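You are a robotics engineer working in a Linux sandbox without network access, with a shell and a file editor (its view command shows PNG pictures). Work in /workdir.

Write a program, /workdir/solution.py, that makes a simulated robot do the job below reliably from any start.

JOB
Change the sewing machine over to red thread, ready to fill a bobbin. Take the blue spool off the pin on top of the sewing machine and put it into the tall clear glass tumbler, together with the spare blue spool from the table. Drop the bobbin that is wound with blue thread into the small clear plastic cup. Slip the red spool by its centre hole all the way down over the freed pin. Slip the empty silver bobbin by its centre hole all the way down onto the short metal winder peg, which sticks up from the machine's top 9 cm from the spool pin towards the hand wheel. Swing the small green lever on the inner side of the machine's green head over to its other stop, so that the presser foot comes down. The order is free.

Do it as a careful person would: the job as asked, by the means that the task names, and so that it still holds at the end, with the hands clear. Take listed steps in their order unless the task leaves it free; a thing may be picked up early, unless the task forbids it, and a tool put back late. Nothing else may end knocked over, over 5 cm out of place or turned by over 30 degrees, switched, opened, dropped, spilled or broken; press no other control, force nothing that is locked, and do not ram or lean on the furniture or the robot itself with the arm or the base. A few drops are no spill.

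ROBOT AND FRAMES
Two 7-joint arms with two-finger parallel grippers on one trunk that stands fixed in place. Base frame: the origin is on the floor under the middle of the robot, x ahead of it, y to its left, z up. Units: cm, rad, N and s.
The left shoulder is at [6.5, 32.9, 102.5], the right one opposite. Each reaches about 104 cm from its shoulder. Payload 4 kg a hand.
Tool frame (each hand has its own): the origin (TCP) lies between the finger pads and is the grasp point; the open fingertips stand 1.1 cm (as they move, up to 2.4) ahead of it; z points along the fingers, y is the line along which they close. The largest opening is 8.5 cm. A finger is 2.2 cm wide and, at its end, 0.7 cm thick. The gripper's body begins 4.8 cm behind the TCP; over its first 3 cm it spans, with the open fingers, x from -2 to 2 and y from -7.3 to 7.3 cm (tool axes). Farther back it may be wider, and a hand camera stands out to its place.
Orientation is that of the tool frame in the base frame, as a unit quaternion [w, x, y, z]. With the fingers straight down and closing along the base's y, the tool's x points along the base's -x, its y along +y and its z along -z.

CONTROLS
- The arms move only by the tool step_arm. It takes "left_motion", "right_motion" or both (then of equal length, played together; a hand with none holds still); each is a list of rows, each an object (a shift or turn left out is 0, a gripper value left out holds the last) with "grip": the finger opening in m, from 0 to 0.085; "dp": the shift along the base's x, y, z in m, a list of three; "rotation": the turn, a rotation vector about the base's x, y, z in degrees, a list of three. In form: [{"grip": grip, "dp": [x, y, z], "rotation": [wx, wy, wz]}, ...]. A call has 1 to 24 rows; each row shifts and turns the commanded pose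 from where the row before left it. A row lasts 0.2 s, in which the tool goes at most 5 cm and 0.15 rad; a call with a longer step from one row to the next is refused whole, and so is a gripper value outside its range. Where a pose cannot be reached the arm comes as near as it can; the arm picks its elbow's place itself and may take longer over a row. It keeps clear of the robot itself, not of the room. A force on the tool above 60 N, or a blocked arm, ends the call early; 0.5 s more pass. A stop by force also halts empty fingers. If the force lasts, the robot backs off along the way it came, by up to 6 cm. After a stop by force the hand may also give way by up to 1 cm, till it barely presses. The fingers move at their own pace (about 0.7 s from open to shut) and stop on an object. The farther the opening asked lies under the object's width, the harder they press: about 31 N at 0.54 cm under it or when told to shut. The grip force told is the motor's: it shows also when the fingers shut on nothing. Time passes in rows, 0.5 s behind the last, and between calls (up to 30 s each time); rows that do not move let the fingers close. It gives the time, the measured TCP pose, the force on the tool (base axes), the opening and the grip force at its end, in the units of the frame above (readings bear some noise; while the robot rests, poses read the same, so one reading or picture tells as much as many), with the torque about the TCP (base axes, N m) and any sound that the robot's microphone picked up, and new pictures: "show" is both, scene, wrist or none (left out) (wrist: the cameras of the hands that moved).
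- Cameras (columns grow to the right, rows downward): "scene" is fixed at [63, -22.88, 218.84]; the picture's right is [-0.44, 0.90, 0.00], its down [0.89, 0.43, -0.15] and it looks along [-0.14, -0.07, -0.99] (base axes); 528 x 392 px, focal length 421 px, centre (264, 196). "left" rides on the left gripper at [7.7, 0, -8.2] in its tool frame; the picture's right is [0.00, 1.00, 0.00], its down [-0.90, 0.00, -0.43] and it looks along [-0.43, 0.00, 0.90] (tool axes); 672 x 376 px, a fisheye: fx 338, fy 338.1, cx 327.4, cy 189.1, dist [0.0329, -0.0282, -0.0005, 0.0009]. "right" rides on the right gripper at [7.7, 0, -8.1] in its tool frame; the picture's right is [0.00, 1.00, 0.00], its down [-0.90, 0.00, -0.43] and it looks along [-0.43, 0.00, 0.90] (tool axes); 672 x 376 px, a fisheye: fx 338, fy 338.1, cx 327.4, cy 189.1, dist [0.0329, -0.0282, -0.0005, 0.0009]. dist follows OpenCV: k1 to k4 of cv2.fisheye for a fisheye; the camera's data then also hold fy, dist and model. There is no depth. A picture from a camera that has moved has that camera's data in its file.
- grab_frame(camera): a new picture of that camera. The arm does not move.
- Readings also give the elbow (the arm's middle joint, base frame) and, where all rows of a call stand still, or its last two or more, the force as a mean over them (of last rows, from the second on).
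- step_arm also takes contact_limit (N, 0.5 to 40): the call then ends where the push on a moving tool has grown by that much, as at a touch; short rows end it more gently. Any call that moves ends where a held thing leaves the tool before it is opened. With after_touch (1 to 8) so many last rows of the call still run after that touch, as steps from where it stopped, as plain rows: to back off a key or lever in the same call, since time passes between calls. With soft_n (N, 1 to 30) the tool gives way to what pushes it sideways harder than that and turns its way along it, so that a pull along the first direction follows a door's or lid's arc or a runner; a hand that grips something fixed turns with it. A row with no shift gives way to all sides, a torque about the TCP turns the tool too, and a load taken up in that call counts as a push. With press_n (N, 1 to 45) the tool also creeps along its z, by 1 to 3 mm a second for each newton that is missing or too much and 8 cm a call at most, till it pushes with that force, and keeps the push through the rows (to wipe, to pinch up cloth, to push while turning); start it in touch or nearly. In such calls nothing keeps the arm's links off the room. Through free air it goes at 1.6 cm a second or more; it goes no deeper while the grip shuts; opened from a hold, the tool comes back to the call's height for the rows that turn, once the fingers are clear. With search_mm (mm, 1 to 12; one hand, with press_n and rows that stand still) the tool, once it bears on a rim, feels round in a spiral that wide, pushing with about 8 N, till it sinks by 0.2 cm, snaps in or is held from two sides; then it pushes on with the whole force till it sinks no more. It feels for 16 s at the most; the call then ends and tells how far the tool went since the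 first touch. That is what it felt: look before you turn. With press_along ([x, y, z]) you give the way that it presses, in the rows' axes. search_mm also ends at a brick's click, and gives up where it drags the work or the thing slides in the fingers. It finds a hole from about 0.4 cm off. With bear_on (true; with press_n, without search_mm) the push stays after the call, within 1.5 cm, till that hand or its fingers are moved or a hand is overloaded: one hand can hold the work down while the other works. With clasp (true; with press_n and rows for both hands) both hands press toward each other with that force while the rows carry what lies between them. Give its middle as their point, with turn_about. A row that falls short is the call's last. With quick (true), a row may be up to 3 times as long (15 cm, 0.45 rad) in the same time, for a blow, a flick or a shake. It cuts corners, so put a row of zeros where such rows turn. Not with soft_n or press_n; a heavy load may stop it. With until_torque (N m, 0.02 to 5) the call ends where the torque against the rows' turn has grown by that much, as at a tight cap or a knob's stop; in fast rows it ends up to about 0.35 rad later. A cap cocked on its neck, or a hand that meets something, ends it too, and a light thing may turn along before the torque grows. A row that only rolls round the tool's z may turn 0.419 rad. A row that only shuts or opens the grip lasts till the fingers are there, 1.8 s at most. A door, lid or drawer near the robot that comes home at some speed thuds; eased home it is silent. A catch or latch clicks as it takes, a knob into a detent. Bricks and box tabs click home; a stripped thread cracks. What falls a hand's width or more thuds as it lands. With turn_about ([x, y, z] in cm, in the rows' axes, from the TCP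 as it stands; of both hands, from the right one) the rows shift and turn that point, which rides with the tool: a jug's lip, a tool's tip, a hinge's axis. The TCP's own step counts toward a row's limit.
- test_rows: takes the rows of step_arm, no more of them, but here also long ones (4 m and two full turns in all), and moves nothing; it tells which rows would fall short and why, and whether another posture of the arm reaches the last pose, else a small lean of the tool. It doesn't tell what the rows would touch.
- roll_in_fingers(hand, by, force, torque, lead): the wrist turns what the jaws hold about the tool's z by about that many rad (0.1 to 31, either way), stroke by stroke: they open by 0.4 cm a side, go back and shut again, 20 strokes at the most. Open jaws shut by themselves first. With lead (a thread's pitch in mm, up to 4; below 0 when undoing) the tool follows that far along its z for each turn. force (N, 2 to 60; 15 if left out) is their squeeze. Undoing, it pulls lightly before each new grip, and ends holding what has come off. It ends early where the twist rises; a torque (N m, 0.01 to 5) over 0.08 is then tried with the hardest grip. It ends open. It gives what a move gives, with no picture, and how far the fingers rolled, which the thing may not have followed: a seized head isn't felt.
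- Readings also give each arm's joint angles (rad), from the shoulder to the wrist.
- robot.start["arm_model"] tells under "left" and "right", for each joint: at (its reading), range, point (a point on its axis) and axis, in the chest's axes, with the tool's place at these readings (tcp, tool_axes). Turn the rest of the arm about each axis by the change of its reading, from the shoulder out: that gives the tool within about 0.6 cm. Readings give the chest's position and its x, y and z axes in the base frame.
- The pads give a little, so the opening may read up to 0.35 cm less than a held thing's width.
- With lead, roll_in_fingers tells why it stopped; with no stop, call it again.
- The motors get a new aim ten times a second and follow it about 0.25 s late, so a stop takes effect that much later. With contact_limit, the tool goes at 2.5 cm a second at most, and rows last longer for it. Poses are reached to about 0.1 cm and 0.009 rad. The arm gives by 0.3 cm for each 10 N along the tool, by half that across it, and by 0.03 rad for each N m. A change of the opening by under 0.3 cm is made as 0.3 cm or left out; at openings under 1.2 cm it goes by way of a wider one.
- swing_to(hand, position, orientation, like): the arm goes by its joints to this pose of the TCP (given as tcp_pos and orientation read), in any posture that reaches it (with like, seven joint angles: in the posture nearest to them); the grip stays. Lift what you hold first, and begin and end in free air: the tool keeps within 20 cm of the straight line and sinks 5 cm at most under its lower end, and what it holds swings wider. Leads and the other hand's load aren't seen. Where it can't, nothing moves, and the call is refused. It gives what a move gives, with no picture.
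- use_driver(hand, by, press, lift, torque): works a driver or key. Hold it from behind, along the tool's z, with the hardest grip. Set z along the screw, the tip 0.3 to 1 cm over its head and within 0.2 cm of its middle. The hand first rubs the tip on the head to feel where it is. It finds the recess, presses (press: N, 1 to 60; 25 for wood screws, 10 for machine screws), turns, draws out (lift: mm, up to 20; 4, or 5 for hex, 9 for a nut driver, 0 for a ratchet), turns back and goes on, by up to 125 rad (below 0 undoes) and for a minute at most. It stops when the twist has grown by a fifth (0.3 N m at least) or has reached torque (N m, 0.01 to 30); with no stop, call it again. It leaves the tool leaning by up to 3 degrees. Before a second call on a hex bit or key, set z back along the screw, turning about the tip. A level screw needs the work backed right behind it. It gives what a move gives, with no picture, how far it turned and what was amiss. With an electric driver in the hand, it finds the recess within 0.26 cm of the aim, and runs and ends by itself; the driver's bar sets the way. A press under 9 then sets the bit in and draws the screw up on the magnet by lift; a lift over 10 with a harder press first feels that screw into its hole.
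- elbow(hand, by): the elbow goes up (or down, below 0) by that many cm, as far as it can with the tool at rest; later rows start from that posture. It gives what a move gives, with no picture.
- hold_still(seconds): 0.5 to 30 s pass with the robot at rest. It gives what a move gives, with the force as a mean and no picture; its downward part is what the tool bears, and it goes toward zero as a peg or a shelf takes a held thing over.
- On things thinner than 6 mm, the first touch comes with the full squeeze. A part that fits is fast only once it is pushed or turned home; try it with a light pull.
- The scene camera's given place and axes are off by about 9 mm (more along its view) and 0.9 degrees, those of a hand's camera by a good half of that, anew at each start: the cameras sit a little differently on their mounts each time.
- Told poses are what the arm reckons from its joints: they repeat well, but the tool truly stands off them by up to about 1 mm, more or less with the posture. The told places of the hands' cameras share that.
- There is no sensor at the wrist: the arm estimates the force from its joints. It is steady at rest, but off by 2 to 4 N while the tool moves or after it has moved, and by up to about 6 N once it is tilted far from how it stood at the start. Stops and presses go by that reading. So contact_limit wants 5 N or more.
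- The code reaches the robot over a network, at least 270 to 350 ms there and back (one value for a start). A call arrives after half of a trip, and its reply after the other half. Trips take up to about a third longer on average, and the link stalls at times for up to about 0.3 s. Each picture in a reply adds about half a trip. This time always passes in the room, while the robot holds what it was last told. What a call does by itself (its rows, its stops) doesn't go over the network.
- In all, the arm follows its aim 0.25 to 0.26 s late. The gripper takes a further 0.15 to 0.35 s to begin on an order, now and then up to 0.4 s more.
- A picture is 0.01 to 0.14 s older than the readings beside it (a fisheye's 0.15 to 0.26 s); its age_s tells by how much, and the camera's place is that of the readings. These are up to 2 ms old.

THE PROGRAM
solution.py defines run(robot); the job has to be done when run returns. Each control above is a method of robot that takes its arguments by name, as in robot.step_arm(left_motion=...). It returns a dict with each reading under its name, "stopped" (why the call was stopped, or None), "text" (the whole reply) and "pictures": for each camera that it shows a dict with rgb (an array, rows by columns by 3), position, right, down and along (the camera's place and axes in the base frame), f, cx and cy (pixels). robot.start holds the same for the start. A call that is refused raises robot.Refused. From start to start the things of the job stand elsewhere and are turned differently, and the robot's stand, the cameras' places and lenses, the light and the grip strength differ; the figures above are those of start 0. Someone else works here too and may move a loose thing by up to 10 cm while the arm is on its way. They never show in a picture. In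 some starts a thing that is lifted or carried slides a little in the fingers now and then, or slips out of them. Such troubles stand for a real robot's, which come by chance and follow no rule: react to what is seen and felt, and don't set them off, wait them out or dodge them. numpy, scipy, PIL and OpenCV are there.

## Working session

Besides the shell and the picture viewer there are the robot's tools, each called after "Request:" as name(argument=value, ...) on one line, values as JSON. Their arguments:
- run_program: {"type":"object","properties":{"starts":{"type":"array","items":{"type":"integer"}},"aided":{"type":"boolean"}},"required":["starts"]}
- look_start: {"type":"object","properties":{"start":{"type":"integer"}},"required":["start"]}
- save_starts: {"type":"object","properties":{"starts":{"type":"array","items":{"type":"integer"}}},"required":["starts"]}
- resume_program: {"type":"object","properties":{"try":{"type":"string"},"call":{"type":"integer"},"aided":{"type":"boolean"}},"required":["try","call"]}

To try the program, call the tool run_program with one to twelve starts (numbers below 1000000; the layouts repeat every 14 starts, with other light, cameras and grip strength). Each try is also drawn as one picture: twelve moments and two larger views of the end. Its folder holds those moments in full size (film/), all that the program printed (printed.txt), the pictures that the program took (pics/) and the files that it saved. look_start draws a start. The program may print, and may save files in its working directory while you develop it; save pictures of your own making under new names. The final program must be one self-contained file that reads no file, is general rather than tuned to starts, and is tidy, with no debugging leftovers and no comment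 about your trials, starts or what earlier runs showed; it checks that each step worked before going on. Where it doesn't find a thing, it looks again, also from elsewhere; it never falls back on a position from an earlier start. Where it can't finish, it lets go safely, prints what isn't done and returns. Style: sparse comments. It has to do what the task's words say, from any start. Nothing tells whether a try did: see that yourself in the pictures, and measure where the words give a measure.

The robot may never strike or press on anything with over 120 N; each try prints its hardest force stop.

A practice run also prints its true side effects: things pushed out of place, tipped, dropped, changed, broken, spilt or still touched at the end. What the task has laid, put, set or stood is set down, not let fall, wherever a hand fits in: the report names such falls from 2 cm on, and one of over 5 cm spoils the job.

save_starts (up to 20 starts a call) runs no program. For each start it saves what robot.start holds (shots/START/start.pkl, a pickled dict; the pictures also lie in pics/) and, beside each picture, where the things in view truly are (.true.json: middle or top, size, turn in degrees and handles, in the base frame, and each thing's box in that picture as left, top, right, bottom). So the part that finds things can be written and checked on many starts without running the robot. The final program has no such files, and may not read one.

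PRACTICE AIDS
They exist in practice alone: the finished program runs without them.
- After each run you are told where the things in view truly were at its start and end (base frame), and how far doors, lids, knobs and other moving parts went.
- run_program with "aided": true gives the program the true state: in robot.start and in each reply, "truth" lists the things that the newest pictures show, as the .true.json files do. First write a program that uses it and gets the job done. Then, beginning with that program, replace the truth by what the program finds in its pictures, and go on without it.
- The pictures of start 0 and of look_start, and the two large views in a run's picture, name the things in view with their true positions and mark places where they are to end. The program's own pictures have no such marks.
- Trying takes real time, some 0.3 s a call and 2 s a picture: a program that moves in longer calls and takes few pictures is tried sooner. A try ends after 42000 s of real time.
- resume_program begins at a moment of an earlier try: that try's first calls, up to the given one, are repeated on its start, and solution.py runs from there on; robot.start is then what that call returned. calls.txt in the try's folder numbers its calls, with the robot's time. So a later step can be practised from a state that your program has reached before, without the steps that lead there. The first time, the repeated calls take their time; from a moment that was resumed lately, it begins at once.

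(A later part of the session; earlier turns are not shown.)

```bash
cd /workdir; cat dev/parts/27_eyes* dev/parts/30_arm*
```

```text
# ---------------------------------------------------------------- keeping track

MOUNT_SPREAD = np.array([0.5, 0.5, 0.5, 0.009, 0.009, 0.009])
FARTHEST_MOVE = 12.0


@dataclass
class Sighting:
    """The ray to a thing's top in the camera's own axes, with the camera's told pose."""
    camera: int
    position: np.ndarray
    axes: np.ndarray
    ray: np.ndarray
    z: float


def landings(sightings):
    """A function that gives, for the cameras' mounts, where the rays meet their levels and how long they are."""
    camera, position, axes, ray, z = map(np.array, zip(*(vars(sighting).values() for sighting in sightings)))

    def land(mounts):
        eye = position + np.einsum('nij,nj->ni', axes, mounts[camera, :3])
        way = np.einsum('nij,njk,nk->ni', axes, turn(mounts[:, 3:])[camera], ray)
        length = (z - eye[:, 2]) / way[:, 2]
        return (eye + length[:, None] * way)[:, :2], length
    return land


class Eyes:
    """Keeps the world up to date from the hand cameras, and learns how these sit on their mounts."""

    def __init__(self, link, world):
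        self.link, self.world = link, world
        self.mounts, self.tracks, self.calibrated = np.zeros((2, 6)), [], set()
        self.loose, self.fixed, self.seen = [], [], []

    def ignore(self, thing):
        self.loose, self.fixed = ([other for other in group if other is not thing] for group in (self.loose, self.fixed))

    def take(self, arm):
        return Picture(self.link.frame(arm.side), self.mounts[arm.index], arm)

    def look(self, arm):
        """Takes a picture and follows the load, the things on the machine and the loose things in it."""
        picture, self.seen = self.take(arm), []
        if arm.load:
            self.fit_load(picture, arm)
        for thing in self.fixed + [thing for thing in self.loose if thing in self.world.things]:
            self.confirm(picture, arm, thing)
        for shape in (TUMBLER, CUP, RED_SPOOL, BLUE_BOBBIN):
            missing = [thing for thing in self.loose if thing.kind.radius == shape.radius and thing not in self.seen]
            for found in standing(picture, self.world, shape, TABLE_Z, TABLE_AREA) if missing else []:
                self.claim(picture, arm, found, [thing for thing in missing if thing not in self.seen])
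        self.calibrate()
        if arm in self.calibrated:
            self.world.yaw += 0.7 * heading_error(picture, self.world)
        return picture

    def leeway(self, picture, arm, thing):
        return 0.4 + picture.distance(thing.top) * (0.01 if arm in self.calibrated else 0.04)

    def confirm(self, picture, arm, thing):
        if picture.distance(thing.top) > 52 or self.world.hides(thing.top, picture.position, (thing,)):
            return
        found, fit = settle(picture, thing, sliding(self.leeway(picture, arm, thing) / 1.5))
        if is_there(picture, found, fit) and kind_by_thread(picture, found) in (None, thing.kind):
            self.record(picture, arm, thing, found)

    def claim(self, picture, arm, found, missing):
        """Takes what was found for a missing thing that has been moved or had no known place."""
        kind, world = kind_by_thread(picture, found), self.world
        if world.hides(found.top, picture.position, missing) or world.gap(found.top[None], missing)[0] < 0.5:
            return
        shifts = {thing: thing.apart(found) if thing in world.things else FARTHEST_MOVE for thing in missing}
        suited = [thing for thing in missing if (kind == thing.kind if kind else shifts[thing] < FARTHEST_MOVE)]
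        if not suited:
            return
        thing = min(suited, key=shifts.get)
        for other in missing:
            if other is not thing and shifts[other] < found.kind.radius:
                world.forget(other)
        if shifts[thing] > 1.5 * self.leeway(picture, arm, found):
            world.place(thing, found)
        self.record(picture, arm, thing, found)

    def record(self, picture, arm, thing, found):
        if not thing.track:
            self.tracks.append(thing.track)
        ray = unit(found.top - picture.position) @ picture.axes
        thing.track.append(Sighting(arm.index, *picture.told, ray, found.top[2]))
        self.seen.append(thing)

    def calibrate(self):
        """Finds the mounts for which all rays to the same thing meet, and places the things by them."""
        tracks = [track for track in self.tracks if len(track) > 1]
        if tracks:
            land = landings(sum(tracks, []))
            owner = np.repeat(np.arange(len(tracks)), [len(track) for track in tracks])
            places, length = land(self.mounts)
            spread = np.hypot(0.04, 0.0015 * length)[:, None]

            def misses(x):
                off = land(x[:12].reshape(2, 6) * MOUNT_SPREAD)[0] - x[12:].reshape(-1, 2)[owner]
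                return np.r_[(off / spread).ravel(), x[:12]]
            first = np.r_[(self.mounts / MOUNT_SPREAD).ravel(), places[np.searchsorted(owner, range(len(tracks)))].ravel()]
            self.mounts = least_squares(misses, first, loss='soft_l1', max_nfev=30).x[:12].reshape(2, 6) * MOUNT_SPREAD
        for thing in self.fixed + self.world.things:
            if thing.track:
                places, length = landings(thing.track)(self.mounts)
                # The arm's own error changes with its posture, so the latest sighting counts most.
                weights = 1 / np.hypot(0.002 * length, np.r_[np.full(len(length) - 1, 0.15), 0]) ** 2
                thing.centre = np.r_[np.average(places, 0, weights), thing.centre[2]]

    def fit_load(self, picture, arm):
        """Measures how the load sits in the fingers."""
        p, r = arm.pose
        held, picture.load = arm.load.carried_by(p, r), None
        forward = np.cross(r[:, 1], held.axis)
        sideways = [np.r_[0.4 * forward, 0, 0, 0], np.r_[0.2 * r[:, 1], 0, 0, 0]]
        found, fit = settle(picture, held, sideways)
        slid, better = settle(picture, held, sideways + [np.r_[0.6 * held.axis, 0, 0, 0], np.r_[0, 0, 0, 0.2 * r[:, 1]]])
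        if better > fit + 0.04:
            found, fit = slid, better
        if fit > 0.4:
            arm.load = found.seen_from(p, r)
        picture.load = arm.load

    def inside(self, picture, vessel, kind, floor):
        """The reels that stand in a vessel."""
        area = area_round(self.world, vessel.centre, vessel.kind.radius + 1)
        found = standing(picture, self.world, kind, floor, area)
        return [thing for thing in found if np.linalg.norm((thing.centre - vessel.centre)[:2]) < vessel.kind.radius - kind.radius]


# ---------------------------------------------------------------- moving the arms

@dataclass(eq=False)
class Option:
    """One way to do a step: the hand's poses, of which the first lies in free air."""
    poses: list
    cost: float = 0.0


@dataclass
class Ways:
    """The options for a step, the fingers' opening in it, and what they may come close to."""
    options: list
    opening: float = None
    skip: tuple = ()


@dataclass
class Plan:
    option: Option
    posture: np.ndarray
    cost: float
    route: list = None


def raised(pose, by):
    return pose[0] + by * UP, pose[1]


def paths(options):
    """Positions and axes at short intervals along each option."""
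    p, r = (np.array([[pose[k] for pose in option.poses] for option in options]) for k in (0, 1))
    legs = [glide(p[:, k], r[:, k], p[:, k + 1], r[:, k + 1], 3.0) for k in range(p.shape[1] - 1)]
    return [np.concatenate(part, 1) for part in zip((p[:, :1], r[:, :1]), *legs)]


class Link:
    """The robot, with its latest readings."""

    def __init__(self, robot):
        self.robot, self.last = robot, robot.start

    def call(self, control, **arguments):
        try:
            self.last = getattr(self.robot, control)(**arguments)
        except self.robot.Refused as refusal:
            raise NoWay(str(refusal)) from refusal
        return self.last

    def frame(self, camera):
        return self.robot.grab_frame(camera=camera)['pictures'][camera]


class Arm:
    """Plans and makes one arm's moves, while the other arm rests in the posture it began in."""

    def __init__(self, link, world, index):
        self.link, self.world, self.index, self.side = link, world, index, ('left', 'right')[index]
        start = link.robot.start
        self.chain = Chain(start['arm_model'][self.side], np.array(start['chest position']))
        self.aim = self.rest_pose = self.pose
        self.rest = self.q
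        self.other = self.load = None
        self.random = np.random.default_rng(0)

    def reading(self, name):
        return np.array(self.link.last[f'{self.side}_{name}'])

    @property
    def pose(self):
        w, x, y, z = self.reading('orientation')
        return self.reading('tcp_pos'), Rotation.from_quat([x, y, z, w]).as_matrix()

    @property
    def q(self):
        return self.reading('joint angles')

    @property
    def opening(self):
        return float(self.reading('opening'))

    def hand_gap(self, p, r, spheres, skip=()):
        centres = p[..., None, :] + spheres[:, :3] @ np.swapaxes(r, -1, -2)
        return (self.world.gap(centres, skip) - spheres[:, 3]).min(-1)

    def travel_gap(self, p, r):
        """Clearance of hand and load from all that is known, and from whatever may stand on the table."""
        spheres = hand_spheres(self.opening)
        if self.load:
            kind = self.load.kind
            ends = [self.load.centre + s * max(kind.height / 2 - 1, 0) * self.load.axis for s in (-1, 1)]
            spheres = np.vstack([spheres, [(*end, kind.radius + 0.3) for end in ends]])
        lowest = (p[..., 2:] + r[..., 2, :] @ spheres[:, :3].T - spheres[:, 3]).min(-1)
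        return np.minimum(self.hand_gap(p, r, spheres), lowest - TRAVEL_Z)

    def body_gap(self, q):
        """Clearance of the links from the room, and of links and hand from the robot itself."""
        p, r, points, _ = self.chain.forward(q)
        links, radii = Chain.link_spheres(points)
        gap = (self.world.gap(links) - radii).min(1)
        hand = p[:, None] + np.array([[0, 0, -4], [0, 0, -13], [0, 0, -22], [8, 0, -10]]) @ np.swapaxes(r, 1, 2)
        body, radii = np.concatenate([links, hand], 1), np.r_[radii, 7.5, 6, 6, 7]
        gap = np.minimum(gap, (box_gap(body, ROBOT_BOXES) - radii).min(1))
        shoulder = self.chain.shoulder
        for end in (shoulder - 30 * UP, points[:, 3:4]):
            gap = np.minimum(gap, (segment_gap(body[:, -4:], shoulder, end) - radii[-4:] - 7).min(1))
        tcp, _, far, _ = self.other.chain.forward(self.other.rest[None])
        line = [far[0, 1] - 30 * UP, far[0, 1], far[0, 3], far[0, 5], tcp[0]]
        for a, b, radius in zip(line, line[1:], (7, 8, 8, 12)):
            gap = np.minimum(gap, (segment_gap(body, a, b) - radii - radius).min(1))
        return gap

    def rehearse(self, q, p, r):
        """Follows each row of poses from its posture: the cost (inf where it fails), the last postures."""
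        q, worst = q.copy(), np.zeros(len(q))
        for k in range(p.shape[1]):
            live = np.isfinite(worst)
            if not live.any():
                break
            moved, miss = self.chain.follow(q[live], p[live, k], r[live, k], 3)
            slack, gap = self.chain.slack(moved), self.body_gap(moved)
            jump = np.abs(moved - q[live]).max(1)
            cost = 6 * np.maximum(0.35 - slack, 0) + 0.3 * np.maximum(5 - gap, 0) + 4 * np.maximum(jump - 0.25, 0)
            cost[(miss > 0.01) | (slack < 0) | (gap < 0) | (jump > 0.6)] = np.inf
            worst[live], q[live] = np.maximum(worst[live], cost), moved
        return worst, q

    def travel_cost(self, q):
        way = np.abs(q - self.q)
        return 0.5 * way.max(-1) + 0.2 * way.sum(-1)

    def option_costs(self, ways, p, r):
        """What each option costs for the hand alone; inf where it would hit something."""
        spheres = hand_spheres(ways.opening or self.opening)
        gap = self.hand_gap(p, r, spheres, ways.skip).min(1)
        crowding = np.maximum(2 - self.hand_gap(p, r, spheres[PAD_SPHERES:], ways.skip).min(1), 0)
        return np.where(gap > -0.2, [option.cost for option in ways.options] + 0.8 * crowding - 25 * np.minimum(gap, 0), np.inf)

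    def is_clear(self, ways, option):
        spheres = hand_spheres(ways.opening or self.opening)
        return self.hand_gap(*paths([option]), spheres, ways.skip).min() > -0.4

    def plans(self, ways):
        """The workable options with their postures, cheapest first."""
        if not ways.options:
            return []
        p, r = paths(ways.options)
        cost = self.option_costs(ways, p, r)
        free = np.flatnonzero(np.isfinite(cost))
        q, owner = self.chain.postures(p[free, 0], r[free, 0])
        owner = free[owner]
        total = cost[owner] + self.travel_cost(q)
        best = np.argsort(total)[:600]
        q, owner = q[best], owner[best]
        total = total[best] + self.rehearse(q, p[owner], r[owner])[0] + 0.5
        return [Plan(ways.options[owner[k]], q[k], total[k]) for k in np.argsort(total) if np.isfinite(total[k])]

    def effort(self, ways):
        return min((plan.cost for plan in self.plans(ways)), default=np.inf)

    def routes_to(self, p1, r1):
        """Straight moves from here to a pose: direct, or over a raised level."""
        p0, r0 = self.aim
        yield [(p1, r1)]
        front = self.world.axes[:, 1]
        for level in (100, 108, 116, 124):
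            a, b = (np.r_[p[:2], max(p[2], level)] for p in (p0, p1))
            if level > min(p0[2], p1[2]):
                yield [(a, r0), (b, r1), (p1, r1)]
                ahead = [p + front * max(24 - self.world.to_machine(p)[1], 0) for p in (a, b)]
                yield [(a, r0), (ahead[0], r0), (ahead[1], r1), (b, r1), (p1, r1)]

    def keeps_clear(self, p, r, goal, margin):
        """Whether the hand keeps the margin, which shrinks toward both ends of its way."""
        here = min(self.travel_gap(*self.aim), 0) + np.linalg.norm(p - self.aim[0], axis=1) / 4
        there = np.linalg.norm(p - goal, axis=1) / 4
        return bool(np.all(self.travel_gap(p, r) > np.minimum(np.minimum(here, there), margin) - 0.2))

    def straight_plan(self, ways, option):
        """A plan that gets to the option by straight moves, if there is one."""
        p, r = paths([option])
        for route in self.routes_to(*option.poses[0]):
            stops = [self.aim] + route
            way = [np.concatenate(part) for part in zip(*(glide(*a, *b) for a, b in zip(stops, stops[1:])))]
            if self.keeps_clear(*way, p[0, 0], 1.7):
                strain, end = self.rehearse(self.q[None], way[0][None], way[1][None])
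                cost = strain / 3 + self.rehearse(end, p, r)[0] + self.travel_cost(end)
                cost += self.option_costs(replace(ways, options=[option]), p, r)
                if np.isfinite(cost[0]):
                    return Plan(option, end[0], cost[0], route)
        return None

    def swing_is_clear(self, q0, q1, goal):
        shares = np.linspace(0, 1, int(np.abs(q1 - q0).max() / 0.05) + 2)[1:, None]
        q = q0 + shares * (q1 - q0)
        return np.all(self.body_gap(q) > -0.3) and self.keeps_clear(*self.chain.forward(q)[:2], goal, 3.0)

    def joint_route(self, posture):
        """Postures that lead clear of everything to the given one, by as few detours as will do."""
        goal = self.chain.forward(posture[None])[0][0]
        if self.swing_is_clear(self.q, posture, goal):
            return [posture]
        ends = []
        for q in (self.q, posture):
            p, r = self.chain.forward(q[None])[:2]
            back = unit(np.r_[self.chain.shoulder[:2] - p[0, :2], 0])
            high, miss = self.chain.follow(q[None], p + 10 * UP + 6 * back, r, 8)
            good = miss[0] < 0.01 and self.chain.slack(high)[0] > 0 and self.swing_is_clear(q, high[0], goal)
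            ends.append(high[0] if good else q)
        if self.swing_is_clear(*ends, goal):
            return ends + [posture]
        vias = ends[0] + self.random.uniform(0.2, 0.8, (600, 1)) * (ends[1] - ends[0])
        vias += self.random.normal(size=(600, 7)) * self.random.uniform(0.1, 0.8, (600, 1))
        good = (self.body_gap(vias) > 1) & (self.travel_gap(*self.chain.forward(vias)[:2]) > 4)
        vias = vias[good & (self.chain.slack(vias) > 0)]
        length = sum(np.linalg.norm((vias - q) * [2, 2, 2, 2, 1, 1, 1], axis=1) for q in ends)
        for via in vias[np.argsort(length)][:120]:
            if self.swing_is_clear(ends[0], via, goal) and self.swing_is_clear(via, ends[1], goal):
                return [ends[0], via, ends[1], posture]
        return None

    def swing(self, posture, pose=None):
        start = self.q
        if pose is None and np.abs(posture - start).max() < 0.01:
            return
        p, r = self.chain.forward(start + np.linspace(0, 1, 21)[:, None] * (posture - start))[:2]
        stray = np.linalg.norm(p - np.linspace(p[0], p[-1], 21), axis=1).max()
        if stray > 12 or p[:, 2].min() < min(p[0, 2], p[-1, 2]) - 3:
            self.swing((start + posture) / 2)
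            self.swing(posture, pose)
            return
        p, r = pose or (p[-1], r[-1])
        x, y, z, w = Rotation.from_matrix(r).as_quat().tolist()
        self.link.call('swing_to', hand=self.side, position=p.tolist(), orientation=[w, x, y, z], like=posture.tolist())
        self.aim = (p, r)
        self.check_arrival()

    def swing_round(self, posture, pose):
        route = self.joint_route(posture)
        if route is None:
            raise NoWay('no clear way leads there')
        for q in route[:-1]:
            self.swing(q)
        self.swing(posture, pose)

    def reach(self, ways):
        """Brings the hand to the first pose of the best option, and returns that option."""
        plans = self.plans(ways)
        straight = [self.straight_plan(ways, option) for option in list(dict.fromkeys(p.option for p in plans))[:4]]
        setting_out = self.aim
        for plan in sorted(plans[:8] + [plan for plan in straight if plan], key=lambda plan: plan.cost):
            if plan.route and self.aim is setting_out:
                self.move(*plan.route)
                return plan.option
            with suppress(NoWay):
                self.swing_round(plan.posture, plan.option.poses[0])
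                return plan.option
        raise NoWay('no clear way leads there')

    def back_off(self):
        """Leaves tight quarters, straight up or else backward."""
        p, r = self.aim
        for way in (UP, -r[:, 2]):
            path = p + np.arange(20)[:, None] * way
            gaps = self.travel_gap(path, r)
            end = np.argmax(gaps > 1)
            if gaps[end] > 1 and gaps[:end + 1].min() > gaps[0] - 0.3:
                self.move((path[end], r), shift=1.5)
                return

    def park(self):
        self.back_off()
        try:
            self.swing_round(self.rest, self.rest_pose)
        except NoWay:
            self.reach(Ways([Option([(self.rest_pose[0], tool_axes(azimuth, 0))]) for azimuth in AZIMUTHS]))
            self.rest, self.rest_pose = self.q, self.aim

    def check_arrival(self):
        stopped = self.link.last['stopped']
        p, r = self.pose
        if stopped or np.linalg.norm(p - self.aim[0]) > 0.8 or np.linalg.norm(turn_between(r, self.aim[1])) > 0.06:
            self.aim = (p, r)
            raise Trouble(f'the {self.side} hand did not arrive: {stopped}')

    def rows(self, poses, shift):
        """Rows in the steps that the robot resolves, so that the aim stays its commanded pose."""
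        rows = []
        for pose in poses:
            for p, r in zip(*glide(*self.aim, *pose, shift)):
                step = np.round(p - self.aim[0], 2)
                spin = np.round(np.degrees(turn_between(self.aim[1], r)), 2)
                self.aim = (self.aim[0] + step, turn(rad(spin)) @ self.aim[1])
                rows.append({'dp': (step / 100).tolist(), 'rotation': spin.tolist()})
        return rows

    def play(self, rows, **limits):
        """Tells whether the rows were stopped; a load that is gone is a trouble."""
        stopped = any(self.link.call('step_arm', **{f'{self.side}_motion': rows[k:k + 24]}, **limits)['stopped']
                      for k in range(0, len(rows), 24))
        if stopped:
            self.aim = self.pose
        if self.load and self.opening < 1.4 * self.load.kind.radius:
            raise Trouble(f'the {self.load.kind.name} left the fingers')
        return stopped

    def move(self, *poses, shift=4.0):
        self.play(self.rows(poses, shift))
        self.check_arrival()

    def feel(self, *poses, limit=8.0):
        """A slow move that ends at a touch; tells whether there was one."""
        return self.play(self.rows(poses, 0.5), contact_limit=limit)

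    def press(self, *places, shift=0.25):
        """Aims at places that the hand may be kept from, and returns where it rests."""
        if self.play(self.rows([(place, self.aim[1]) for place in places], shift) + [{}]):
            raise Trouble(f'the {self.side} hand was stopped: {self.link.last["stopped"]}')
        return self.pose[0]

    def creep(self, goal, give, step):
        """Goes down step by step till the hand lags behind by give more than before; tells whether it did."""
        lag = self.pose[0][2] - self.aim[0][2]
        places = glide(*self.aim, goal, self.aim[1], step)[0]
        return any(self.press(place)[2] - place[2] > lag + give for place in places)

    def ease(self):
        """Stops pressing down."""
        self.press(np.r_[self.aim[0][:2], self.pose[0][2]], shift=0.5)

    def grip(self, opening):
        self.link.call('step_arm', **{f'{self.side}_motion': [{'grip': float(opening) / 100}]})
```

```bash
cd /workdir; head -c 29000 dev/parts/40_job.py
```

```text
# ---------------------------------------------------------------- grasps and places

@dataclass
class Grasp:
    """The pads' point, across from their middle and back from their tip, that meets the thing's axis at a height."""
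    tilt: float
    across: float
    back: float
    height: float
    cost: float = 0.0

    def load(self, kind):
        """The thing in the tool frame."""
        axis = UP @ tool_axes(0, self.tilt)
        hold = np.array([self.across, 0, finger_reach(1.9 * kind.radius) - self.back])
        return Thing(kind, hold + (kind.height / 2 - self.height) * axis, axis)


def firm_grasps(kind, tilts):
    """Grasps for the tilts in degrees, the first being the best liked."""
    if kind.height == RED_SPOOL.height:
        return [Grasp(rad(tilt), 0, 1.4, 3.7, 0.6 * k) for k, tilt in enumerate(tilts)]
    return [Grasp(rad(tilt), -0.85 * np.sin(rad(tilt)), 0.5, 0.85, 0.6 * k) for k, tilt in enumerate(tilts)]


def tip_grasps(across, lean):
    """Grasps at a spool's very top, which leave the fingers room in the tumbler."""
    return [Grasp(rad(tilt) + lean, across, 0.5, 4.5) for tilt in (12, 2, 21, 28, 35, 44)]


def carrying(load, foot, azimuth, lean=0.0):
    """The hand's pose that stands the load on its foot, leaning toward the azimuth."""
    r = tool_axes(azimuth, np.arctan2(load.axis[0], -load.axis[2]) - lean)
    return foot - r @ load.foot, r


def viewing(point, distance, slant, azimuth=None):
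    options = []
    for farther, steeper, toward in product((0, 5, 11), (0, 14, -12), AZIMUTHS):
        r = tool_axes(toward, rad(slant - steeper + 17))
        eye = point - (distance + farther) * tool_axes(toward, rad(slant - steeper))[:, 2]
        wish = 0 if azimuth is None else 8 * np.linalg.norm(heading(toward) - heading(azimuth))
        options.append(Option([(eye - r @ CAMERA_PLACE, r)], 0.15 * farther + 0.08 * abs(steeper) + wish))
    return Ways(options)


def picking(thing, grasp):
    """View, hover, grasp and lift."""
    load, options = grasp.load(thing.kind), []
    lift = max(TRAVEL_Z + 1.5 - thing.foot[2], 5.2)
    for azimuth in rad(np.arange(0, 360, 5)):
        p, r = at = carrying(load, thing.foot, azimuth)
        view = p - 8 * r[:, 2] + 2 * UP
        view[2] = max(view[2], TRAVEL_Z + 5)
        options.append(Option([(view, r), raised(at, thing.kind.height - grasp.height + 2.5), at, raised(at, lift)]))
    return Ways(options, 2.6 * thing.kind.radius, (thing, 'pin', 'peg'))


def setting_down(load, spot):
    ats = [carrying(load, spot, azimuth) for azimuth in AZIMUTHS]
    options = [Option([raised(at, TRAVEL_Z + 1.5 - spot[2]), raised(at, 3), at]) for at in ats]
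    return Ways(options, 2 * load.kind.radius + 1.0)


def threading(load, seat, top):
    """Beside the pin with its foot in view, above it, and down over it."""
    options = []
    for azimuth in AZIMUTHS:
        at = carrying(load, seat.top, azimuth)
        above = raised(at, top - seat.top[2] + 1.5)
        options.append(Option([(above[0] - 3.4 * load.kind.radius * heading(azimuth), at[1]), above, at]))
    return Ways(options, 2 * load.kind.radius + 0.5, ('pin', 'peg'))


def peeking(load, vessel, azimuth, lean=0.0):
    return carrying(load, np.r_[vessel.centre[:2], TRAVEL_Z + 2] - 4.5 * heading(azimuth), azimuth, lean)


def dropping(load, cup):
    """Only the thin ends of the pads dip into the cup: the rest of the opened fingers would jam in it."""
    options = []
    for azimuth in AZIMUTHS:
        p, r = at = carrying(load, cup.top, azimuth)
        thick = p + r @ [-0.75, 0, finger_reach(2.5) - 0.6]
        at = raised(at, cup.top[2] + 0.35 - thick[2])
        options.append(Option([peeking(load, cup, azimuth), raised(at, 4), at]))
    return Ways(options, 2.5, (cup,))


def deepest_foot(load, offset, lean):
    """How low the spool's foot gets at this offset in the tumbler before the opened fingers meet the glass."""
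    p, r = carrying(load, np.array([offset, 0, 0]), 0, lean)
    edges = p + finger_edges(3.3) @ r.T
    for foot in TUMBLER_FLOOR + np.arange(0.5, 4.5, 0.1):
        heights = edges[:, 2] + foot
        room = np.interp(heights, *TUMBLER_INSIDE) + 0.03 - np.hypot(edges[:, 0], edges[:, 1])
        if np.all((room > 0) | (heights > TUMBLER_INSIDE[0][1] + 0.1)):
            break
    return foot


def stowing(load, tumbler, taken):
    """Two spools only just fit: the first leans into the near half, the second goes opposite to it."""
    if taken is None:
        slots = [(-1.65, FIRST_LEAN, AZIMUTHS, 0 * AZIMUTHS)]
    else:
        turns = rad(np.arange(-40, 41, 8))
        slots = [(offset, 0, azimuth_of(-offset * taken) + turns, 12 * turns ** 2) for offset in (1.58, -1.58)]
    options = []
    for offset, lean, azimuths, costs in slots:
        foot = deepest_foot(load, offset, lean)
        fall = foot - TUMBLER_FLOOR
        for azimuth, cost in zip(azimuths, costs):
            at = carrying(load, np.r_[tumbler.centre[:2], foot] + offset * heading(azimuth), azimuth, lean)
            poses = [peeking(load, tumbler, azimuth, lean), raised(at, tumbler.top[2] + 1.5 - foot), at]
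            options.append(Option(poses, cost + 2 * fall + 6 * max(fall - 1.8, 0)))
    return Ways(options, 3.3, (tumbler,))


def lever_pushing(world):
    """The shut fingertips come down on the lever and follow its arc."""
    options = []
    for tilt, azimuth in product(rad([55, 70]), rad(np.arange(-120, -29, 15))):
        r = tool_axes(world.yaw + azimuth, tilt)
        arc = []
        for angle in np.linspace(LEVER_UP, LEVER_DOWN, 6):
            touch = LEVER_PIVOT + turn([angle, 0, 0]) @ [0, 4.1, LEVER_RADIUS]
            arc.append((world.to_base(touch) - r @ [-1.1, 0, finger_reach(0) - 0.1], r))
        above = raised(arc[0], 1.5)
        options.append(Option([(above[0] - 9 * r[:, 2], r), above, *arc], 2 * abs(azimuth + rad(80))))
    return Ways(options, 0.1, ('lever',))


# ---------------------------------------------------------------- the job

class Job:
    def __init__(self, robot):
        self.link, self.world = Link(robot), World()
        self.eyes = Eyes(self.link, self.world)
        self.arms = [Arm(self.link, self.world, index) for index in (0, 1)]
        self.arms[0].other, self.arms[1].other = self.arms[::-1]
        self.arm = self.held = self.taken = self.pin = self.peg = None
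        self.used, self.spare, self.red = Thing(BLUE_SPOOL), Thing(BLUE_SPOOL), Thing(RED_SPOOL)
        self.wound, self.empty = Thing(BLUE_BOBBIN), Thing(EMPTY_BOBBIN)
        self.tumbler, self.cup = Thing(TUMBLER), Thing(CUP)
        self.stowed = 0

    def work(self):
        """Does the steps, trying again those that fail; returns the ones left."""
        steps = {'spare blue spool into the tumbler': lambda: self.stow(self.spare),
                 'blue spool from the pin into the tumbler': lambda: self.stow(self.used),
                 'red spool onto the pin': self.mount_spool,
                 'empty bobbin onto the winder peg': self.mount_bobbin,
                 'blue bobbin into the cup': self.drop_bobbin,
                 'presser foot down': self.lower_foot}
        if any(self.attempt(self.survey) for _ in range(3)):
            for _ in range(3):
                for name, step in list(steps.items()):
                    if self.attempt(step) or self.attempt(step):
                        del steps[name]
        if self.held:
            self.attempt(self.recover)
        self.attempt(lambda: self.use(None))
        return list(steps)

    def attempt(self, step):
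        try:
            step()
            return True
        except Trouble as trouble:
            print('Trouble:', trouble)
        for _ in range(3):
            with suppress(Trouble):
                self.recover()
                break
        return False

    def recover(self):
        """Gets the hand free and empty."""
        arm = self.arm
        if self.held and arm.opening < 0.6:
            self.lose(self.release())
        if arm:
            arm.back_off()
        if self.held:
            for spot in self.free_spots(arm):
                if np.isfinite(arm.effort(setting_down(arm.load, spot))):
                    self.set_down(spot)
                    return

    def use(self, arm):
        if self.arm and self.arm is not arm:
            self.arm.park()
        self.arm = arm

    def preference(self, arm):
        return 0 if arm is self.arm else 2 if arm in self.eyes.calibrated else 3

    def best_arm(self, ways):
        efforts = {arm: arm.effort(ways) + self.preference(arm) for arm in self.arms}
        if np.isinf(min(efforts.values())):
            raise NoWay('neither arm gets there')
        return min(efforts, key=efforts.get)

    # -------- looking

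    def view(self, *where):
        self.arm.reach(viewing(*where))
        return self.eyes.look(self.arm)

    def circle(self, point):
        """Looks at a point from several sides, which tells how the hand's camera sits."""
        self.view(point, 26, 20)
        azimuth = azimuth_of(self.arm.aim[1][:, 0])
        for distance, slant, aside in ((19, 20, -35), (19, 20, 35), (24, 40, 0)):
            self.view(point, distance, slant, azimuth + rad(aside))
        self.eyes.calibrated.add(self.arm)

    def survey(self):
        world, eyes = self.world, self.eyes
        self.use(None)
        score, world.origin, world.yaw = find_machine(Picture(self.link.frame('scene')))
        if score < 0.2:
            raise Trouble('the sewing machine is not in view')
        world.doubt = 3.0
        point = world.to_base([-3, 1, 112])
        self.use(self.best_arm(viewing(point, 32, 20)))
        for azimuth in (None, *(world.yaw - rad([90, 30, 150]))):
            self.arm.reach(viewing(point, 32, 20, azimuth))
            found = find_pin_and_winder(eyes.take(self.arm), world)
            if found:
                break
        else:
            raise Trouble('the spool pin and the winder are not in view')
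        spool, self.peg = found
        world.place(self.used, spool)
        world.align(self.used.centre, self.peg.centre)
        world.doubt = 1.0
        eyes.fixed, eyes.loose = [self.used, self.peg], [self.tumbler, self.cup, self.spare, self.red, self.wound, self.empty]
        eyes.look(self.arm)
        self.circle(world.to_base([-3, 1, 112]))
        world.align(self.used.centre, self.peg.centre)
        world.doubt = 0.0
        self.pin = standing_on(FELT, world.to_base(PIN_FOOT) - FELT.height * UP)
        with suppress(Trouble):
            self.search(*eyes.loose)

    def search(self, *things):
        """Looks for those of the things whose place is not known: where they last were, then all over the table."""
        world = self.world
        places = [np.r_[thing.centre[:2], TABLE_Z + 2] for thing in things
                  if thing not in world.things and thing.centre is not None]
        places += [world.to_base([x, 27, TABLE_Z + 2]) for x in (18, 0, 36)]
        for azimuth, place in product((None, *(world.yaw - rad([90, 20]))), places):
            if all(thing in world.things for thing in things):
                return
            with suppress(NoWay):
                self.view(place, 32, 38, azimuth)
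        missing = [thing.kind.name for thing in things if thing not in world.things]
        if missing:
            raise Trouble('not found: ' + ', '.join(missing))

    def approach(self, make_ways, target=None, peek=None):
        """Goes to the second pose of the best option, checking by eye at both poses that it still suits."""
        arm, eyes = self.arm, self.eyes
        for _ in range(5):
            ways = make_ways()
            planned = option = arm.reach(ways)
            index = ways.options.index(planned)
            if not arm.load:
                arm.grip(ways.opening)
            for k in (0, 1):
                if k:
                    arm.move(option.poses[1], shift=2)
                picture = eyes.look(arm)
                if peek and not k:
                    peek(picture)
                ways = make_ways()
                option = ways.options[index]
                unseen = target in eyes.loose and target not in eyes.seen and is_gone(picture, target)
                if unseen or np.linalg.norm(option.poses[2][0] - planned.poses[2][0]) > 1 or not arm.is_clear(ways, option):
                    break
            else:
                return option
            arm.move(planned.poses[0])
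            if unseen:
                self.world.forget(target)
                self.search(target)
        raise Trouble('the way keeps changing')

    # -------- taking and leaving

    def choose(self, thing, grasps, placing):
        """The arms and grasps that can place the thing, and the best of them that can also pick it."""
        able, best, least = [], None, np.inf
        for grasp, arm in product(grasps, self.arms):
            cost = grasp.cost + self.preference(arm)
            cost += arm.effort(placing(grasp.load(thing.kind))) if cost + 3 < least else np.inf
            if np.isfinite(cost):
                able.append((cost, arm, grasp))
                cost += arm.effort(picking(thing, grasp)) if cost + 1 < least else np.inf
                if cost < least:
                    best, least = (arm, grasp), cost
        return [choice for _, *choice in sorted(able, key=lambda entry: entry[0])], best

    def fetch(self, thing, grasps, placing):
        """Picks the thing in a way that suits its place, if need be from a better spot on the table."""
        if self.held:
            raise Trouble(f'the {self.held.kind.name} is still in hand')
        self.search(thing)
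        able, best = self.choose(thing, grasps, placing)
        if not best and able:
            self.shift_aside(thing, *able[0])
            _, best = self.choose(thing, grasps, placing)
        if not best:
            raise NoWay(f'no grasp suits the {thing.kind.name}')
        self.pick(thing, *best)

    def shift_aside(self, thing, next_arm, next_grasp):
        for spot in self.free_spots(next_arm):
            if np.isfinite(next_arm.effort(picking(standing_on(thing.kind, spot), next_grasp))):
                _, best = self.choose(thing, firm_grasps(thing.kind, (45, 25, 35, 15, 5, 58, 51)), partial(setting_down, spot=spot))
                if best:
                    self.pick(thing, *best)
                    self.set_down(spot)
                    return

    def free_spots(self, arm):
        """Roomy spots on the table, those handiest for the arm first."""
        world = self.world
        local = level_grid(np.arange(-12, 39, 2.0), np.arange(18, 34, 2.0), TABLE_Z).reshape(-1, 3)
        spots, room = world.to_base(local), box_gap(local, list(MACHINE_BOXES.values())) - 2
        for thing in world.things:
            if thing.centre[2] < TRAVEL_Z:
                room = np.minimum(room, np.linalg.norm((spots - thing.centre)[:, :2], axis=1) - thing.kind.radius)
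        cost = 0.15 * np.abs(np.linalg.norm((spots - arm.chain.shoulder)[:, :2], axis=1) - 52) - np.minimum(room, 9)
        chosen = []
        for k in np.argsort(cost):
            if room[k] > 4 and all(np.linalg.norm(spots[k] - spot) > 5 for spot in chosen):
                chosen.append(spots[k])
        return chosen[:8]

    def pick(self, thing, arm, grasp):
        self.use(arm)
        if arm not in self.eyes.calibrated:
            self.circle(np.r_[thing.centre[:2], max(thing.centre[2], TRAVEL_Z + 2)])
        _, hover, at, lifted = self.approach(lambda: picking(thing, grasp), thing).poses
        if arm.feel(hover, at) and arm.pose[0][2] > at[0][2] + 0.4:
            raise Trouble(f'the fingers met something above the {thing.kind.name}')
        arm.grip(0)
        if not 0.8 < arm.opening / 2 / thing.kind.radius < 1.1:
            arm.grip(2 * thing.kind.radius + 1.2)
            raise Trouble(f'the fingers missed the {thing.kind.name}')
        self.held, arm.load = thing, grasp.load(thing.kind)
        self.world.forget(thing)
        self.eyes.ignore(thing)
        self.eyes.fit_load(self.eyes.take(arm), arm)
        arm.move(lifted, shift=1.5)

    def release(self):
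        thing, arm = self.held, self.arm
        there = arm.load.carried_by(*arm.pose)
        thing.centre, thing.axis, thing.track = there.centre, there.axis, []
        self.held = arm.load = None
        return thing

    def let_go(self, opening):
        self.arm.ease()
        self.arm.grip(max(opening, self.arm.opening + 0.35))
        return self.release()

    def lose(self, thing):
        self.world.forget(thing)
        self.eyes.ignore(thing)
        self.eyes.loose.append(thing)

    def set_down(self, spot):
        arm, kind = self.arm, self.held.kind
        clear, _, at = self.approach(lambda: setting_down(arm.load, spot)).poses
        arm.move(raised(at, 0.8), shift=1)
        arm.creep(at[0] - UP, 0.15, 0.25)
        thing = self.let_go(2 * kind.radius + 1.0)
        self.world.place(thing, standing_on(kind, np.r_[thing.centre[:2], TABLE_Z]))
        self.eyes.loose.append(thing)
        arm.move(clear, shift=2)

    # -------- the steps

    def stow(self, spool):
        tumbler = self.tumbler
        self.search(tumbler)
        grasps = tip_grasps(-0.65, FIRST_LEAN) if self.taken is None else tip_grasps(0.65, 0)
        self.fetch(spool, grasps, lambda load: stowing(load, tumbler, self.taken))
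        arm = self.arm
        peek, above, at = self.approach(lambda: stowing(arm.load, tumbler, self.taken), tumbler, self.count_spools).poses
        place = tumbler.centre
        inside = raised(above, TUMBLER_FLOOR + 5.7 - arm.load.carried_by(*above).foot[2])
        if arm.feel(above, inside):
            raise Trouble('the spool met the tumbler')
        self.check_unmoved(tumbler, place)
        if self.taken is None or self.pass_neighbour(inside[0]):
            arm.creep(at[0], 0.3, 0.5)
        self.let_go(3.3)
        arm.move(above, peek, shift=1.5)
        if not self.verify(tumbler, lambda picture: self.count_spools(picture) > self.stowed or self.shows_blue(picture, tumbler)):
            self.lose(spool)
            raise Trouble('the spool is not in the tumbler')
        self.stowed += 1

    def count_spools(self, picture):
        """Counts the spools that stand in the tumbler, and notes where a single one stands."""
        spools = self.eyes.inside(picture, self.tumbler, BLUE_SPOOL, TUMBLER_FLOOR)
        if len(spools) == 1:
            self.taken = (spools[0].centre - self.tumbler.centre) * [1, 1, 0]
        return len(spools)

    def pass_neighbour(self, start):
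        """Lowers the held spool past the top of the one in the tumbler, out where the glass is wider."""
        arm = self.arm
        foot = (arm.load.carried_by(start, arm.aim[1]).foot - self.tumbler.centre) * [1, 1, 0]
        wide = 3.25 - np.linalg.norm(foot - self.taken)
        for more in (0, 0.15, 0.3):
            out = start + np.clip(wide + more, more, 0.3 + more / 2) * unit(foot)
            arm.press(np.r_[arm.aim[0][:2], start[2]], out)
            if not arm.creep(out - 1.4 * UP, 0.2, 0.3):
                return not arm.creep(start - 2.4 * UP, 0.4, 0.5)
        return False

    def check_unmoved(self, vessel, place):
        picture = self.eyes.look(self.arm)
        if np.linalg.norm(vessel.centre - place) > 1.2 or is_gone(picture, vessel):
            raise Trouble(f'the {vessel.kind.name} has been moved')

    def shows_blue(self, picture, vessel):
        """Whether a reel that did not stay upright shows its thread in the vessel."""
        grid = level_grid(*[np.linspace(-0.5, 0.5, 21) * vessel.kind.radius] * 2, 2).reshape(-1, 3)
        return share_of(picture, vessel.foot + grid, 2, 0.15) > 0.03

    def verify(self, thing, test):
        """Tests a picture from here, then pictures of the thing from elsewhere."""
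        if test(self.eyes.look(self.arm)):
            return True
        return any(test(self.view(thing.top, distance, slant)) for distance, slant in ((27, 8), (22, 30)))

    def drop_bobbin(self):
        cup = self.cup
        self.search(cup)
        self.fetch(self.wound, firm_grasps(BLUE_BOBBIN, (25, 10, 35, 45, 50, 54, 58)), partial(dropping, cup=cup))
        arm = self.arm
        peek, above, at = self.approach(lambda: dropping(arm.load, cup), cup).poses
        place = cup.centre
        if arm.feel(above, at):
            raise Trouble('the hand met the cup')
        self.check_unmoved(cup, place)
        self.let_go(2.5)
        arm.move(above, peek, shift=1.5)
        if not self.verify(cup, lambda picture: self.eyes.inside(picture, cup, BLUE_BOBBIN, CUP_FLOOR) or self.shows_blue(picture, cup)):
            self.lose(self.wound)
            raise Trouble('the bobbin is not in the cup')

    def mount_spool(self):
        if self.used in self.eyes.fixed:
            raise Trouble('the pin is not free')
        self.thread(self.red, self.pin, PIN_TOP, clearance=0.09)

    def mount_bobbin(self):
        self.thread(self.empty, self.peg, PEG_TOP, clearance=0.04)

    def thread(self, reel, seat, top, clearance):
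        """Slips a reel over a pin, and pushes harder while it is not all the way down."""
        eyes = self.eyes
        self.fetch(reel, firm_grasps(reel.kind, (45, 30, 15, 56)), partial(threading, seat=seat, top=top))
        arm = self.arm
        eyes.ignore(seat)
        eyes.fixed.append(seat)
        beside, above, at = self.approach(lambda: threading(arm.load, seat, top)).poses
        arm.move(above)
        self.find_hole(at[0] + (top - seat.top[2]) * UP, clearance)
        for give in (0.5, 0.7, 0.7, 0.7):
            arm.creep(np.r_[arm.aim[0][:2], at[0][2] - 4], give, 0.4)
            eyes.fit_load(eyes.take(arm), arm)
            if arm.load.carried_by(*arm.pose).foot[2] < seat.top[2] + 0.15:
                break
        if arm.load.carried_by(*arm.pose).foot[2] > top - 0.8:
            raise Trouble(f'the {reel.kind.name} does not go over the {seat.kind.name}')
        self.let_go(2 * reel.kind.radius + 0.5)
        eyes.ignore(seat)
        self.world.place(reel, standing_on(reel.kind, np.r_[reel.foot[:2], seat.top[2]]))
        arm.move(raised(above, 0.5), raised(beside, 0.5), shift=2)
        if not self.verify(reel, partial(self.is_seated, reel=reel, seat=seat)):
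            if reel not in eyes.fixed:
                self.lose(reel)
            raise Trouble(f'the {reel.kind.name} is not down on the {seat.kind.name}')
        eyes.ignore(reel)

    def is_seated(self, picture, reel, seat):
        found, fit = settle(picture, reel, [*sliding(0.08), [0, 0, 1.2, 0, 0, 0]])
        if not is_there(picture, found, fit):
            return False
        if found.foot[2] < seat.top[2] + 0.5:
            return True
        self.world.place(reel, found)
        self.eyes.fixed.append(reel)
        return False

    def find_hole(self, entry, clearance):
        """Taps the reel on the pin's tip, each time where its hole most likely is, till it sinks."""
        arm = self.arm
        grid = level_grid(*[np.arange(-0.6, 0.61, 0.02)] * 2, 0)
        away = np.linalg.norm(grid, axis=-1)
        prior = sum(weight * np.exp(-0.5 * (away / spread) ** 2) for weight, spread in ((1, 0.06), (0.06, 0.14), (0.004, 0.3)))
        spot = np.array([clearance + 0.13, 0, 0])
        arm.press(entry + spot + 0.7 * UP, shift=0.5)
        if not arm.creep(entry + spot - 0.9 * UP, 0.25, 0.15):
            return
        depth, taps, bias = arm.aim[0][2] - entry[2], [arm.pose[0] - entry], np.zeros(3)
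        for _ in range(70):
            sunk = [tap[2] < np.percentile(taps, 80, axis=0)[2] - 0.07 for tap in taps]
            if sunk[-1]:
                return
            belief = prior.copy()
            for tap, went_in in zip(taps, sunk):
                near = np.exp(-(np.linalg.norm((grid - tap)[..., :2], axis=-1) / clearance) ** 4)
                belief *= near + 0.02 if went_in else 1 - 0.9 * near
            bias += 0.4 * (taps[-1] - spot) * [1, 1, 0]
            spot = grid.reshape(-1, 3)[ndimage.gaussian_filter(belief, 35 * clearance).argmax()]
            low = entry + spot - bias + depth * UP
            arm.press(arm.aim[0] + 0.8 * UP, arm.aim[0] + 0.8 * UP, low + 0.8 * UP, low + 0.8 * UP, low, low, shift=0.3)
            taps.append(arm.pose[0] - entry)
        raise Trouble('the hole was not found')

    def lower_foot(self):
        if self.held:
            raise Trouble(f'the {self.held.kind.name} is still in hand')
        ways = lever_pushing(self.world)
        self.use(self.best_arm(ways))
        arm = self.arm
        if arm not in self.eyes.calibrated:
            self.circle(self.pin.centre + 3 * UP)
        clear, above, *arc = arm.reach(ways).poses
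        arm.grip(0)
        arm.move(above)
        if not arm.feel(*arc, limit=35):
            arm.creep(arc[-1][0] - 2.5 * UP, 0.3, 0.2)
        arm.ease()
        arm.move(raised(arm.aim, 0.6), (arm.aim[0] + 0.6 * UP - 4 * clear[1][:, 2], clear[1]), clear, shift=2)
        if not lever_is_down(self.eyes.take(arm), self.world):
            raise Trouble('the lever is not down')


def run(robot):
    for step in Job(robot).work():
        print('Not done:', step)
```

```bash
cd /workdir; tail -c +29001 dev/parts/40_job.py; cat dev/parts/90_dev.py dev/lib.py dev/b1.py dev/rep.sh dev/mk.sh dev/ed.py
```

```text
# ---------------------------------------------------------------- DEV LOGGING
import pickle, time, traceback, sys as _sys
np.set_printoptions(precision=2, suppress=True, linewidth=200)
LOG, JOB = [], []
_trace_file, _print = open('trace.txt', 'w', buffering=1), print
def print(*a):
    _print(*a, file=_trace_file)
    if str(a[0]).startswith(('Trouble', 'Not done', 'CRASH')): _print(*a)
NAMES = {4.0: 'tumbler', 3.0: 'dosing cup', 1.55: 'thread spool', 1.05: 'bobbin', 1.75: 'spool pin', 0.85: 'bobbin winder'}


def _true(T, thing):
    c = [t for t in T or [] if t['name'] == NAMES[thing.kind.radius]]
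    return min(c, key=lambda t: np.linalg.norm(np.array(t.get('centre', t.get('top'))) - thing.centre), default=None)


def _frame(self, camera):
    r = self.robot.grab_frame(camera=camera)
    job = JOB[0]
    names = [f.name for f in traceback.extract_stack()[:-1] if f.name not in ('take', 'look', '_look', 'wrapped', '<lambda>', '<genexpr>', 'attempt', 'work')]
    pic = dict(r['pictures'][camera]); pic['png'] = cv2.imencode('.png', pic.pop('rgb'))[1]
    arm = job.arm
    state = lambda t: (t.kind.name, None if t.centre is None else t.centre.copy(), t.axis.copy())
    LOG.append(dict(tag='.'.join(names[-3:]), side=camera, pic=pic, truth=r.get('truth'), t=self.last['t'], pose=arm and arm.pose, opening=arm and arm.opening,
                    load=arm and arm.load and state(arm.load), mounts=job.eyes.mounts.copy(), origin=job.world.origin, yaw=job.world.yaw,
                    things=[state(t) for t in job.world.things + job.eyes.fixed]))
    return r['pictures'][camera]
Link.frame = _frame


def _report(arm, things):
    T = LOG[-1]['truth']; out = []
    for t in things:
        u = _true(T, t)
        out.append(t.kind.name.replace(' ', '_') + ('' if not u else str((t.centre - np.array(u.get('centre', u.get('top'))))[:2])))
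    return ' '.join(out)


_old_look = Eyes.look
def _look(self, arm):
    t0 = time.process_time(); before = {t: t.centre.copy() for t in self.world.things}
    picture = _old_look(self, arm)
    print(f"  [{len(LOG) - 1}] t{LOG[-1]['t']:.0f} {LOG[-1]['tag']} {arm.side[0]} cpu{time.process_time() - t0:.1f}:", _report(arm, self.seen), f'yaw {np.degrees(self.world.yaw) % 45:.1f}')
    for t, c in before.items():
        if np.linalg.norm(t.centre - c) > 1 and arm in self.calibrated: print('   MOVED', t.kind.name, t.centre - c)
    return picture
Eyes.look = _look

_old_fit = Eyes.fit_load
def _fit(self, picture, arm):
    before = arm.load
    _old_fit(self, picture, arm)
    held = arm.load.carried_by(*arm.pose); u = _true(LOG[-1]['truth'], held)
    pitch = lambda l: np.degrees(np.arctan2(l.axis[0], -l.axis[2]))
    s = f'    load[{len(LOG) - 1}] {arm.load.centre} pitch {pitch(arm.load):.1f} change {arm.load.centre - before.centre} {pitch(arm.load) - pitch(before):.1f} op {arm.opening}'
    if u: s += f" err {held.centre - u['centre']} tilt {u['tilt']} believed {np.degrees(np.arccos(held.axis[2])):.0f}"
    print(s)
Eyes.fit_load = _fit


def _trace(cls, name, show=None):
    old = getattr(cls, name)
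    def wrapped(self, *a, **k):
        t0 = time.process_time()
        if cls is Job and not show: print(f'{name}', *[x.kind.name if isinstance(x, Thing) else x.side if isinstance(x, Arm) else f'tilt{np.degrees(x.tilt):.0f}' if isinstance(x, Grasp) else JOB[0].world.to_machine(x) if isinstance(x, np.ndarray) and x.shape == (3,) else '' for x in a], 't', self.link.last['t'])
        r = old(self, *a, **k)
        if show: print('   ', name, show(self, a, r), f'cpu{time.process_time() - t0:.1f}')
        return r
    setattr(cls, name, wrapped)
for _n in 'survey stow drop_bobbin mount_spool mount_bobbin lower_foot pick set_down recover shift_aside find_hole lose'.split(): _trace(Job, _n)
_trace(Job, 'choose', lambda s, a, r: ([(x.side[0], round(np.degrees(g.tilt))) for x, g in r[0]], r[1] and (r[1][0].side, round(np.degrees(r[1][1].tilt)))))
_trace(Job, 'count_spools', lambda s, a, r: (r, s.taken))
_trace(Job, 'pass_neighbour', lambda s, a, r: r)
_trace(Job, 'shows_blue', lambda s, a, r: r)
_trace(Job, 'is_seated', lambda s, a, r: r)
_trace(Job, 'let_go', lambda s, a, r: (r.foot, s.arm.opening))
_trace(Arm, 'park', lambda s, a, r: s.side)
_trace(Arm, 'reach', lambda s, a, r: f"{s.side} az {(np.degrees(azimuth_of(s.aim[1][:, 0]) - s.world.yaw) + 180) % 360 - 180:.0f} q {s.q}")
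_trace(Arm, 'creep', lambda s, a, r: f"{r} left {s.pose[0] - a[0]} lag {s.pose[0] - s.aim[0]} F {s.reading('wrist_force')}")
_trace(Arm, 'feel', lambda s, a, r: f"{r} left {s.pose[0] - a[-1][0]}")
_old_press = Arm.press
def _press(self, *a, **k):
    r = _old_press(self, *a, **k)
    f = _sys._getframe(1)
    if f.f_back.f_code.co_name == 'creep' and f.f_back.f_back.f_back.f_code.co_name == 'thread': print('      push', (self.load.carried_by(*self.pose).foot[2]).round(2), r - self.aim[0], self.reading('wrist_force'))
    if f.f_code.co_name == 'find_hole': print('      tap', r - f.f_locals['entry'], self.reading('wrist_force'))
    return r
Arm.press = _press
_old_call = Link.call
def _call(self, control, **k):
    try: r = _old_call(self, control, **k)
    except NoWay as e: print('   REFUSED', e); raise
    if r['stopped']: print('   STOPPED', r['stopped'], 't', r['t'])
    for line in r['text'].split('\n'):
        if 'sound' in line or 'heard' in line: print('   SOUND', line, 't', r['t'])
    return r
Link.call = _call


def run(robot):
    JOB.append(Job(robot))
    try:
        for step in JOB[0].work(): print('Not done:', step)
    except Exception:
        print('CRASH', traceback.format_exc())
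    print('mounts', JOB[0].eyes.mounts / MOUNT_SPREAD, 'end t', JOB[0].link.last['t'])
    pickle.dump(dict(log=LOG[:110]), open('log.pkl', 'wb'))
import numpy as np, pickle, glob, sys, cv2, time
np.set_printoptions(precision=2, suppress=True, linewidth=170)
def build(*names):
    import types
    m=types.ModuleType('sol'); sys.modules['sol']=m
    exec(compile(''.join(open(f'/workdir/dev/parts/{n}.py').read() for n in names),'sol','exec'),m.__dict__); return m
def sheet(ims,cols,f='/workdir/dev/z.png'):
    H=max(i.shape[0] for i in ims);W=max(i.shape[1] for i in ims)
    ims=[cv2.copyMakeBorder(np.ascontiguousarray(i),0,H-i.shape[0]+2,0,W-i.shape[1]+2,0) for i in ims]
    while len(ims)%cols: ims.append(np.zeros_like(ims[0]))
    cv2.imwrite(f,np.vstack([np.hstack(ims[k:k+cols]) for k in range(0,len(ims),cols)]))
def bgr(logs,gain=1): return np.ascontiguousarray(np.clip(logs*gain,0,255).astype(np.uint8)[...,::-1])
def text(im,s,y=14): cv2.putText(im,s,(3,y),0,0.42,(0,255,255),1); return im

def runlog(f):
    d=pickle.load(open(f,'rb'))
    if isinstance(d,list): d=dict(log=d,origin=np.array([27,-87,0.]),yaw=0.)
    for e in d['log']:
        if 'png' in e['pic']: e['pic']['rgb']=cv2.imdecode(e['pic']['png'],1)
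    return d

ALL=('00_head','10_pic','20_kin','25_see','27_eyes','30_arm','40_job')
class FakeArm:
    def __init__(s,side): s.side=side; s.index=int(side=='right'); s.load=None
    def set(s,e,S=None):
        s.pose=e['pose']; s.opening=e['opening']; s.pic=e['pic']
        if S and e.get('load'): s.load=thing(S,e['load'])
        else: s.load=None
        return s
    def frame(s,c): return s.pic
def thing(S,st):
    k=[v for v in vars(S).values() if isinstance(v,S.Kind) and v.name==st[0]][0]
    return S.Thing(k,st[1],st[2])
def picture(S,e):
    a=FakeArm(e['side']).set(e,S); W=S.World(); W.origin,W.yaw=e['origin'],e['yaw']; W.things=[thing(S,t) for t in e['things'] if t[0] not in('winder peg','spool pin')]
    return S.Picture(e['pic'],e['mounts'][a.index],a),W,a
from lib import *
d=runlog(sys.argv[1]); L=d['log']
print(len(L),[ (k,e['tag']) for k,e in enumerate(L)])
idx=[int(a) for a in sys.argv[2:]]
sheet([text(bgr(L[k]['pic']['rgb']),f"{k} {L[k]['tag']}") for k in idx],3)
#!/bin/bash
# rep.sh RUN : short report
for d in $(ls -d /workdir/runs/$1_start* | sort -V); do echo "== $(basename $d) $(grep -o 'end t.*' $d/trace.txt) taps $(grep -c ' tap ' $d/trace.txt)"; grep -n "Trouble\|Not done\|MOVED\|STOPPED\|CRASH\|REFUSED\|SOUND\|^lose\|^shift_aside\|Error" $d/trace.txt | cut -c1-200 | head -${2:-14}; done
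#!/bin/bash
cd /workdir/dev/parts
cat 00_head.py 10_pic.py 20_kin.py 25_see.py 27_eyes.py 30_arm.py 40_job.py > /workdir/solution.py
for extra in "$@"; do cat $extra.py >> /workdir/solution.py; done
cd /workdir; python3 -c "import ast,sys;exec(compile(open('solution.py').read(),'s','exec'),{'__name__':'__main__'})" && wc -l solution.py
def sub(f,a,b):
    f='/workdir/dev/parts/'+f+'.py'
    s=open(f).read(); assert s.count(a)==1,(f,a,s.count(a)); open(f,'w').write(s.replace(a,b))
def between(f,a,b,new):
    f='/workdir/dev/parts/'+f+'.py'
    s=open(f).read(); assert s.count(a)==1,(f,a,s.count(a)); i=s.index(a); j=s.index(b,i) if b else len(s); open(f,'w').write(s[:i]+new+s[j:])
```

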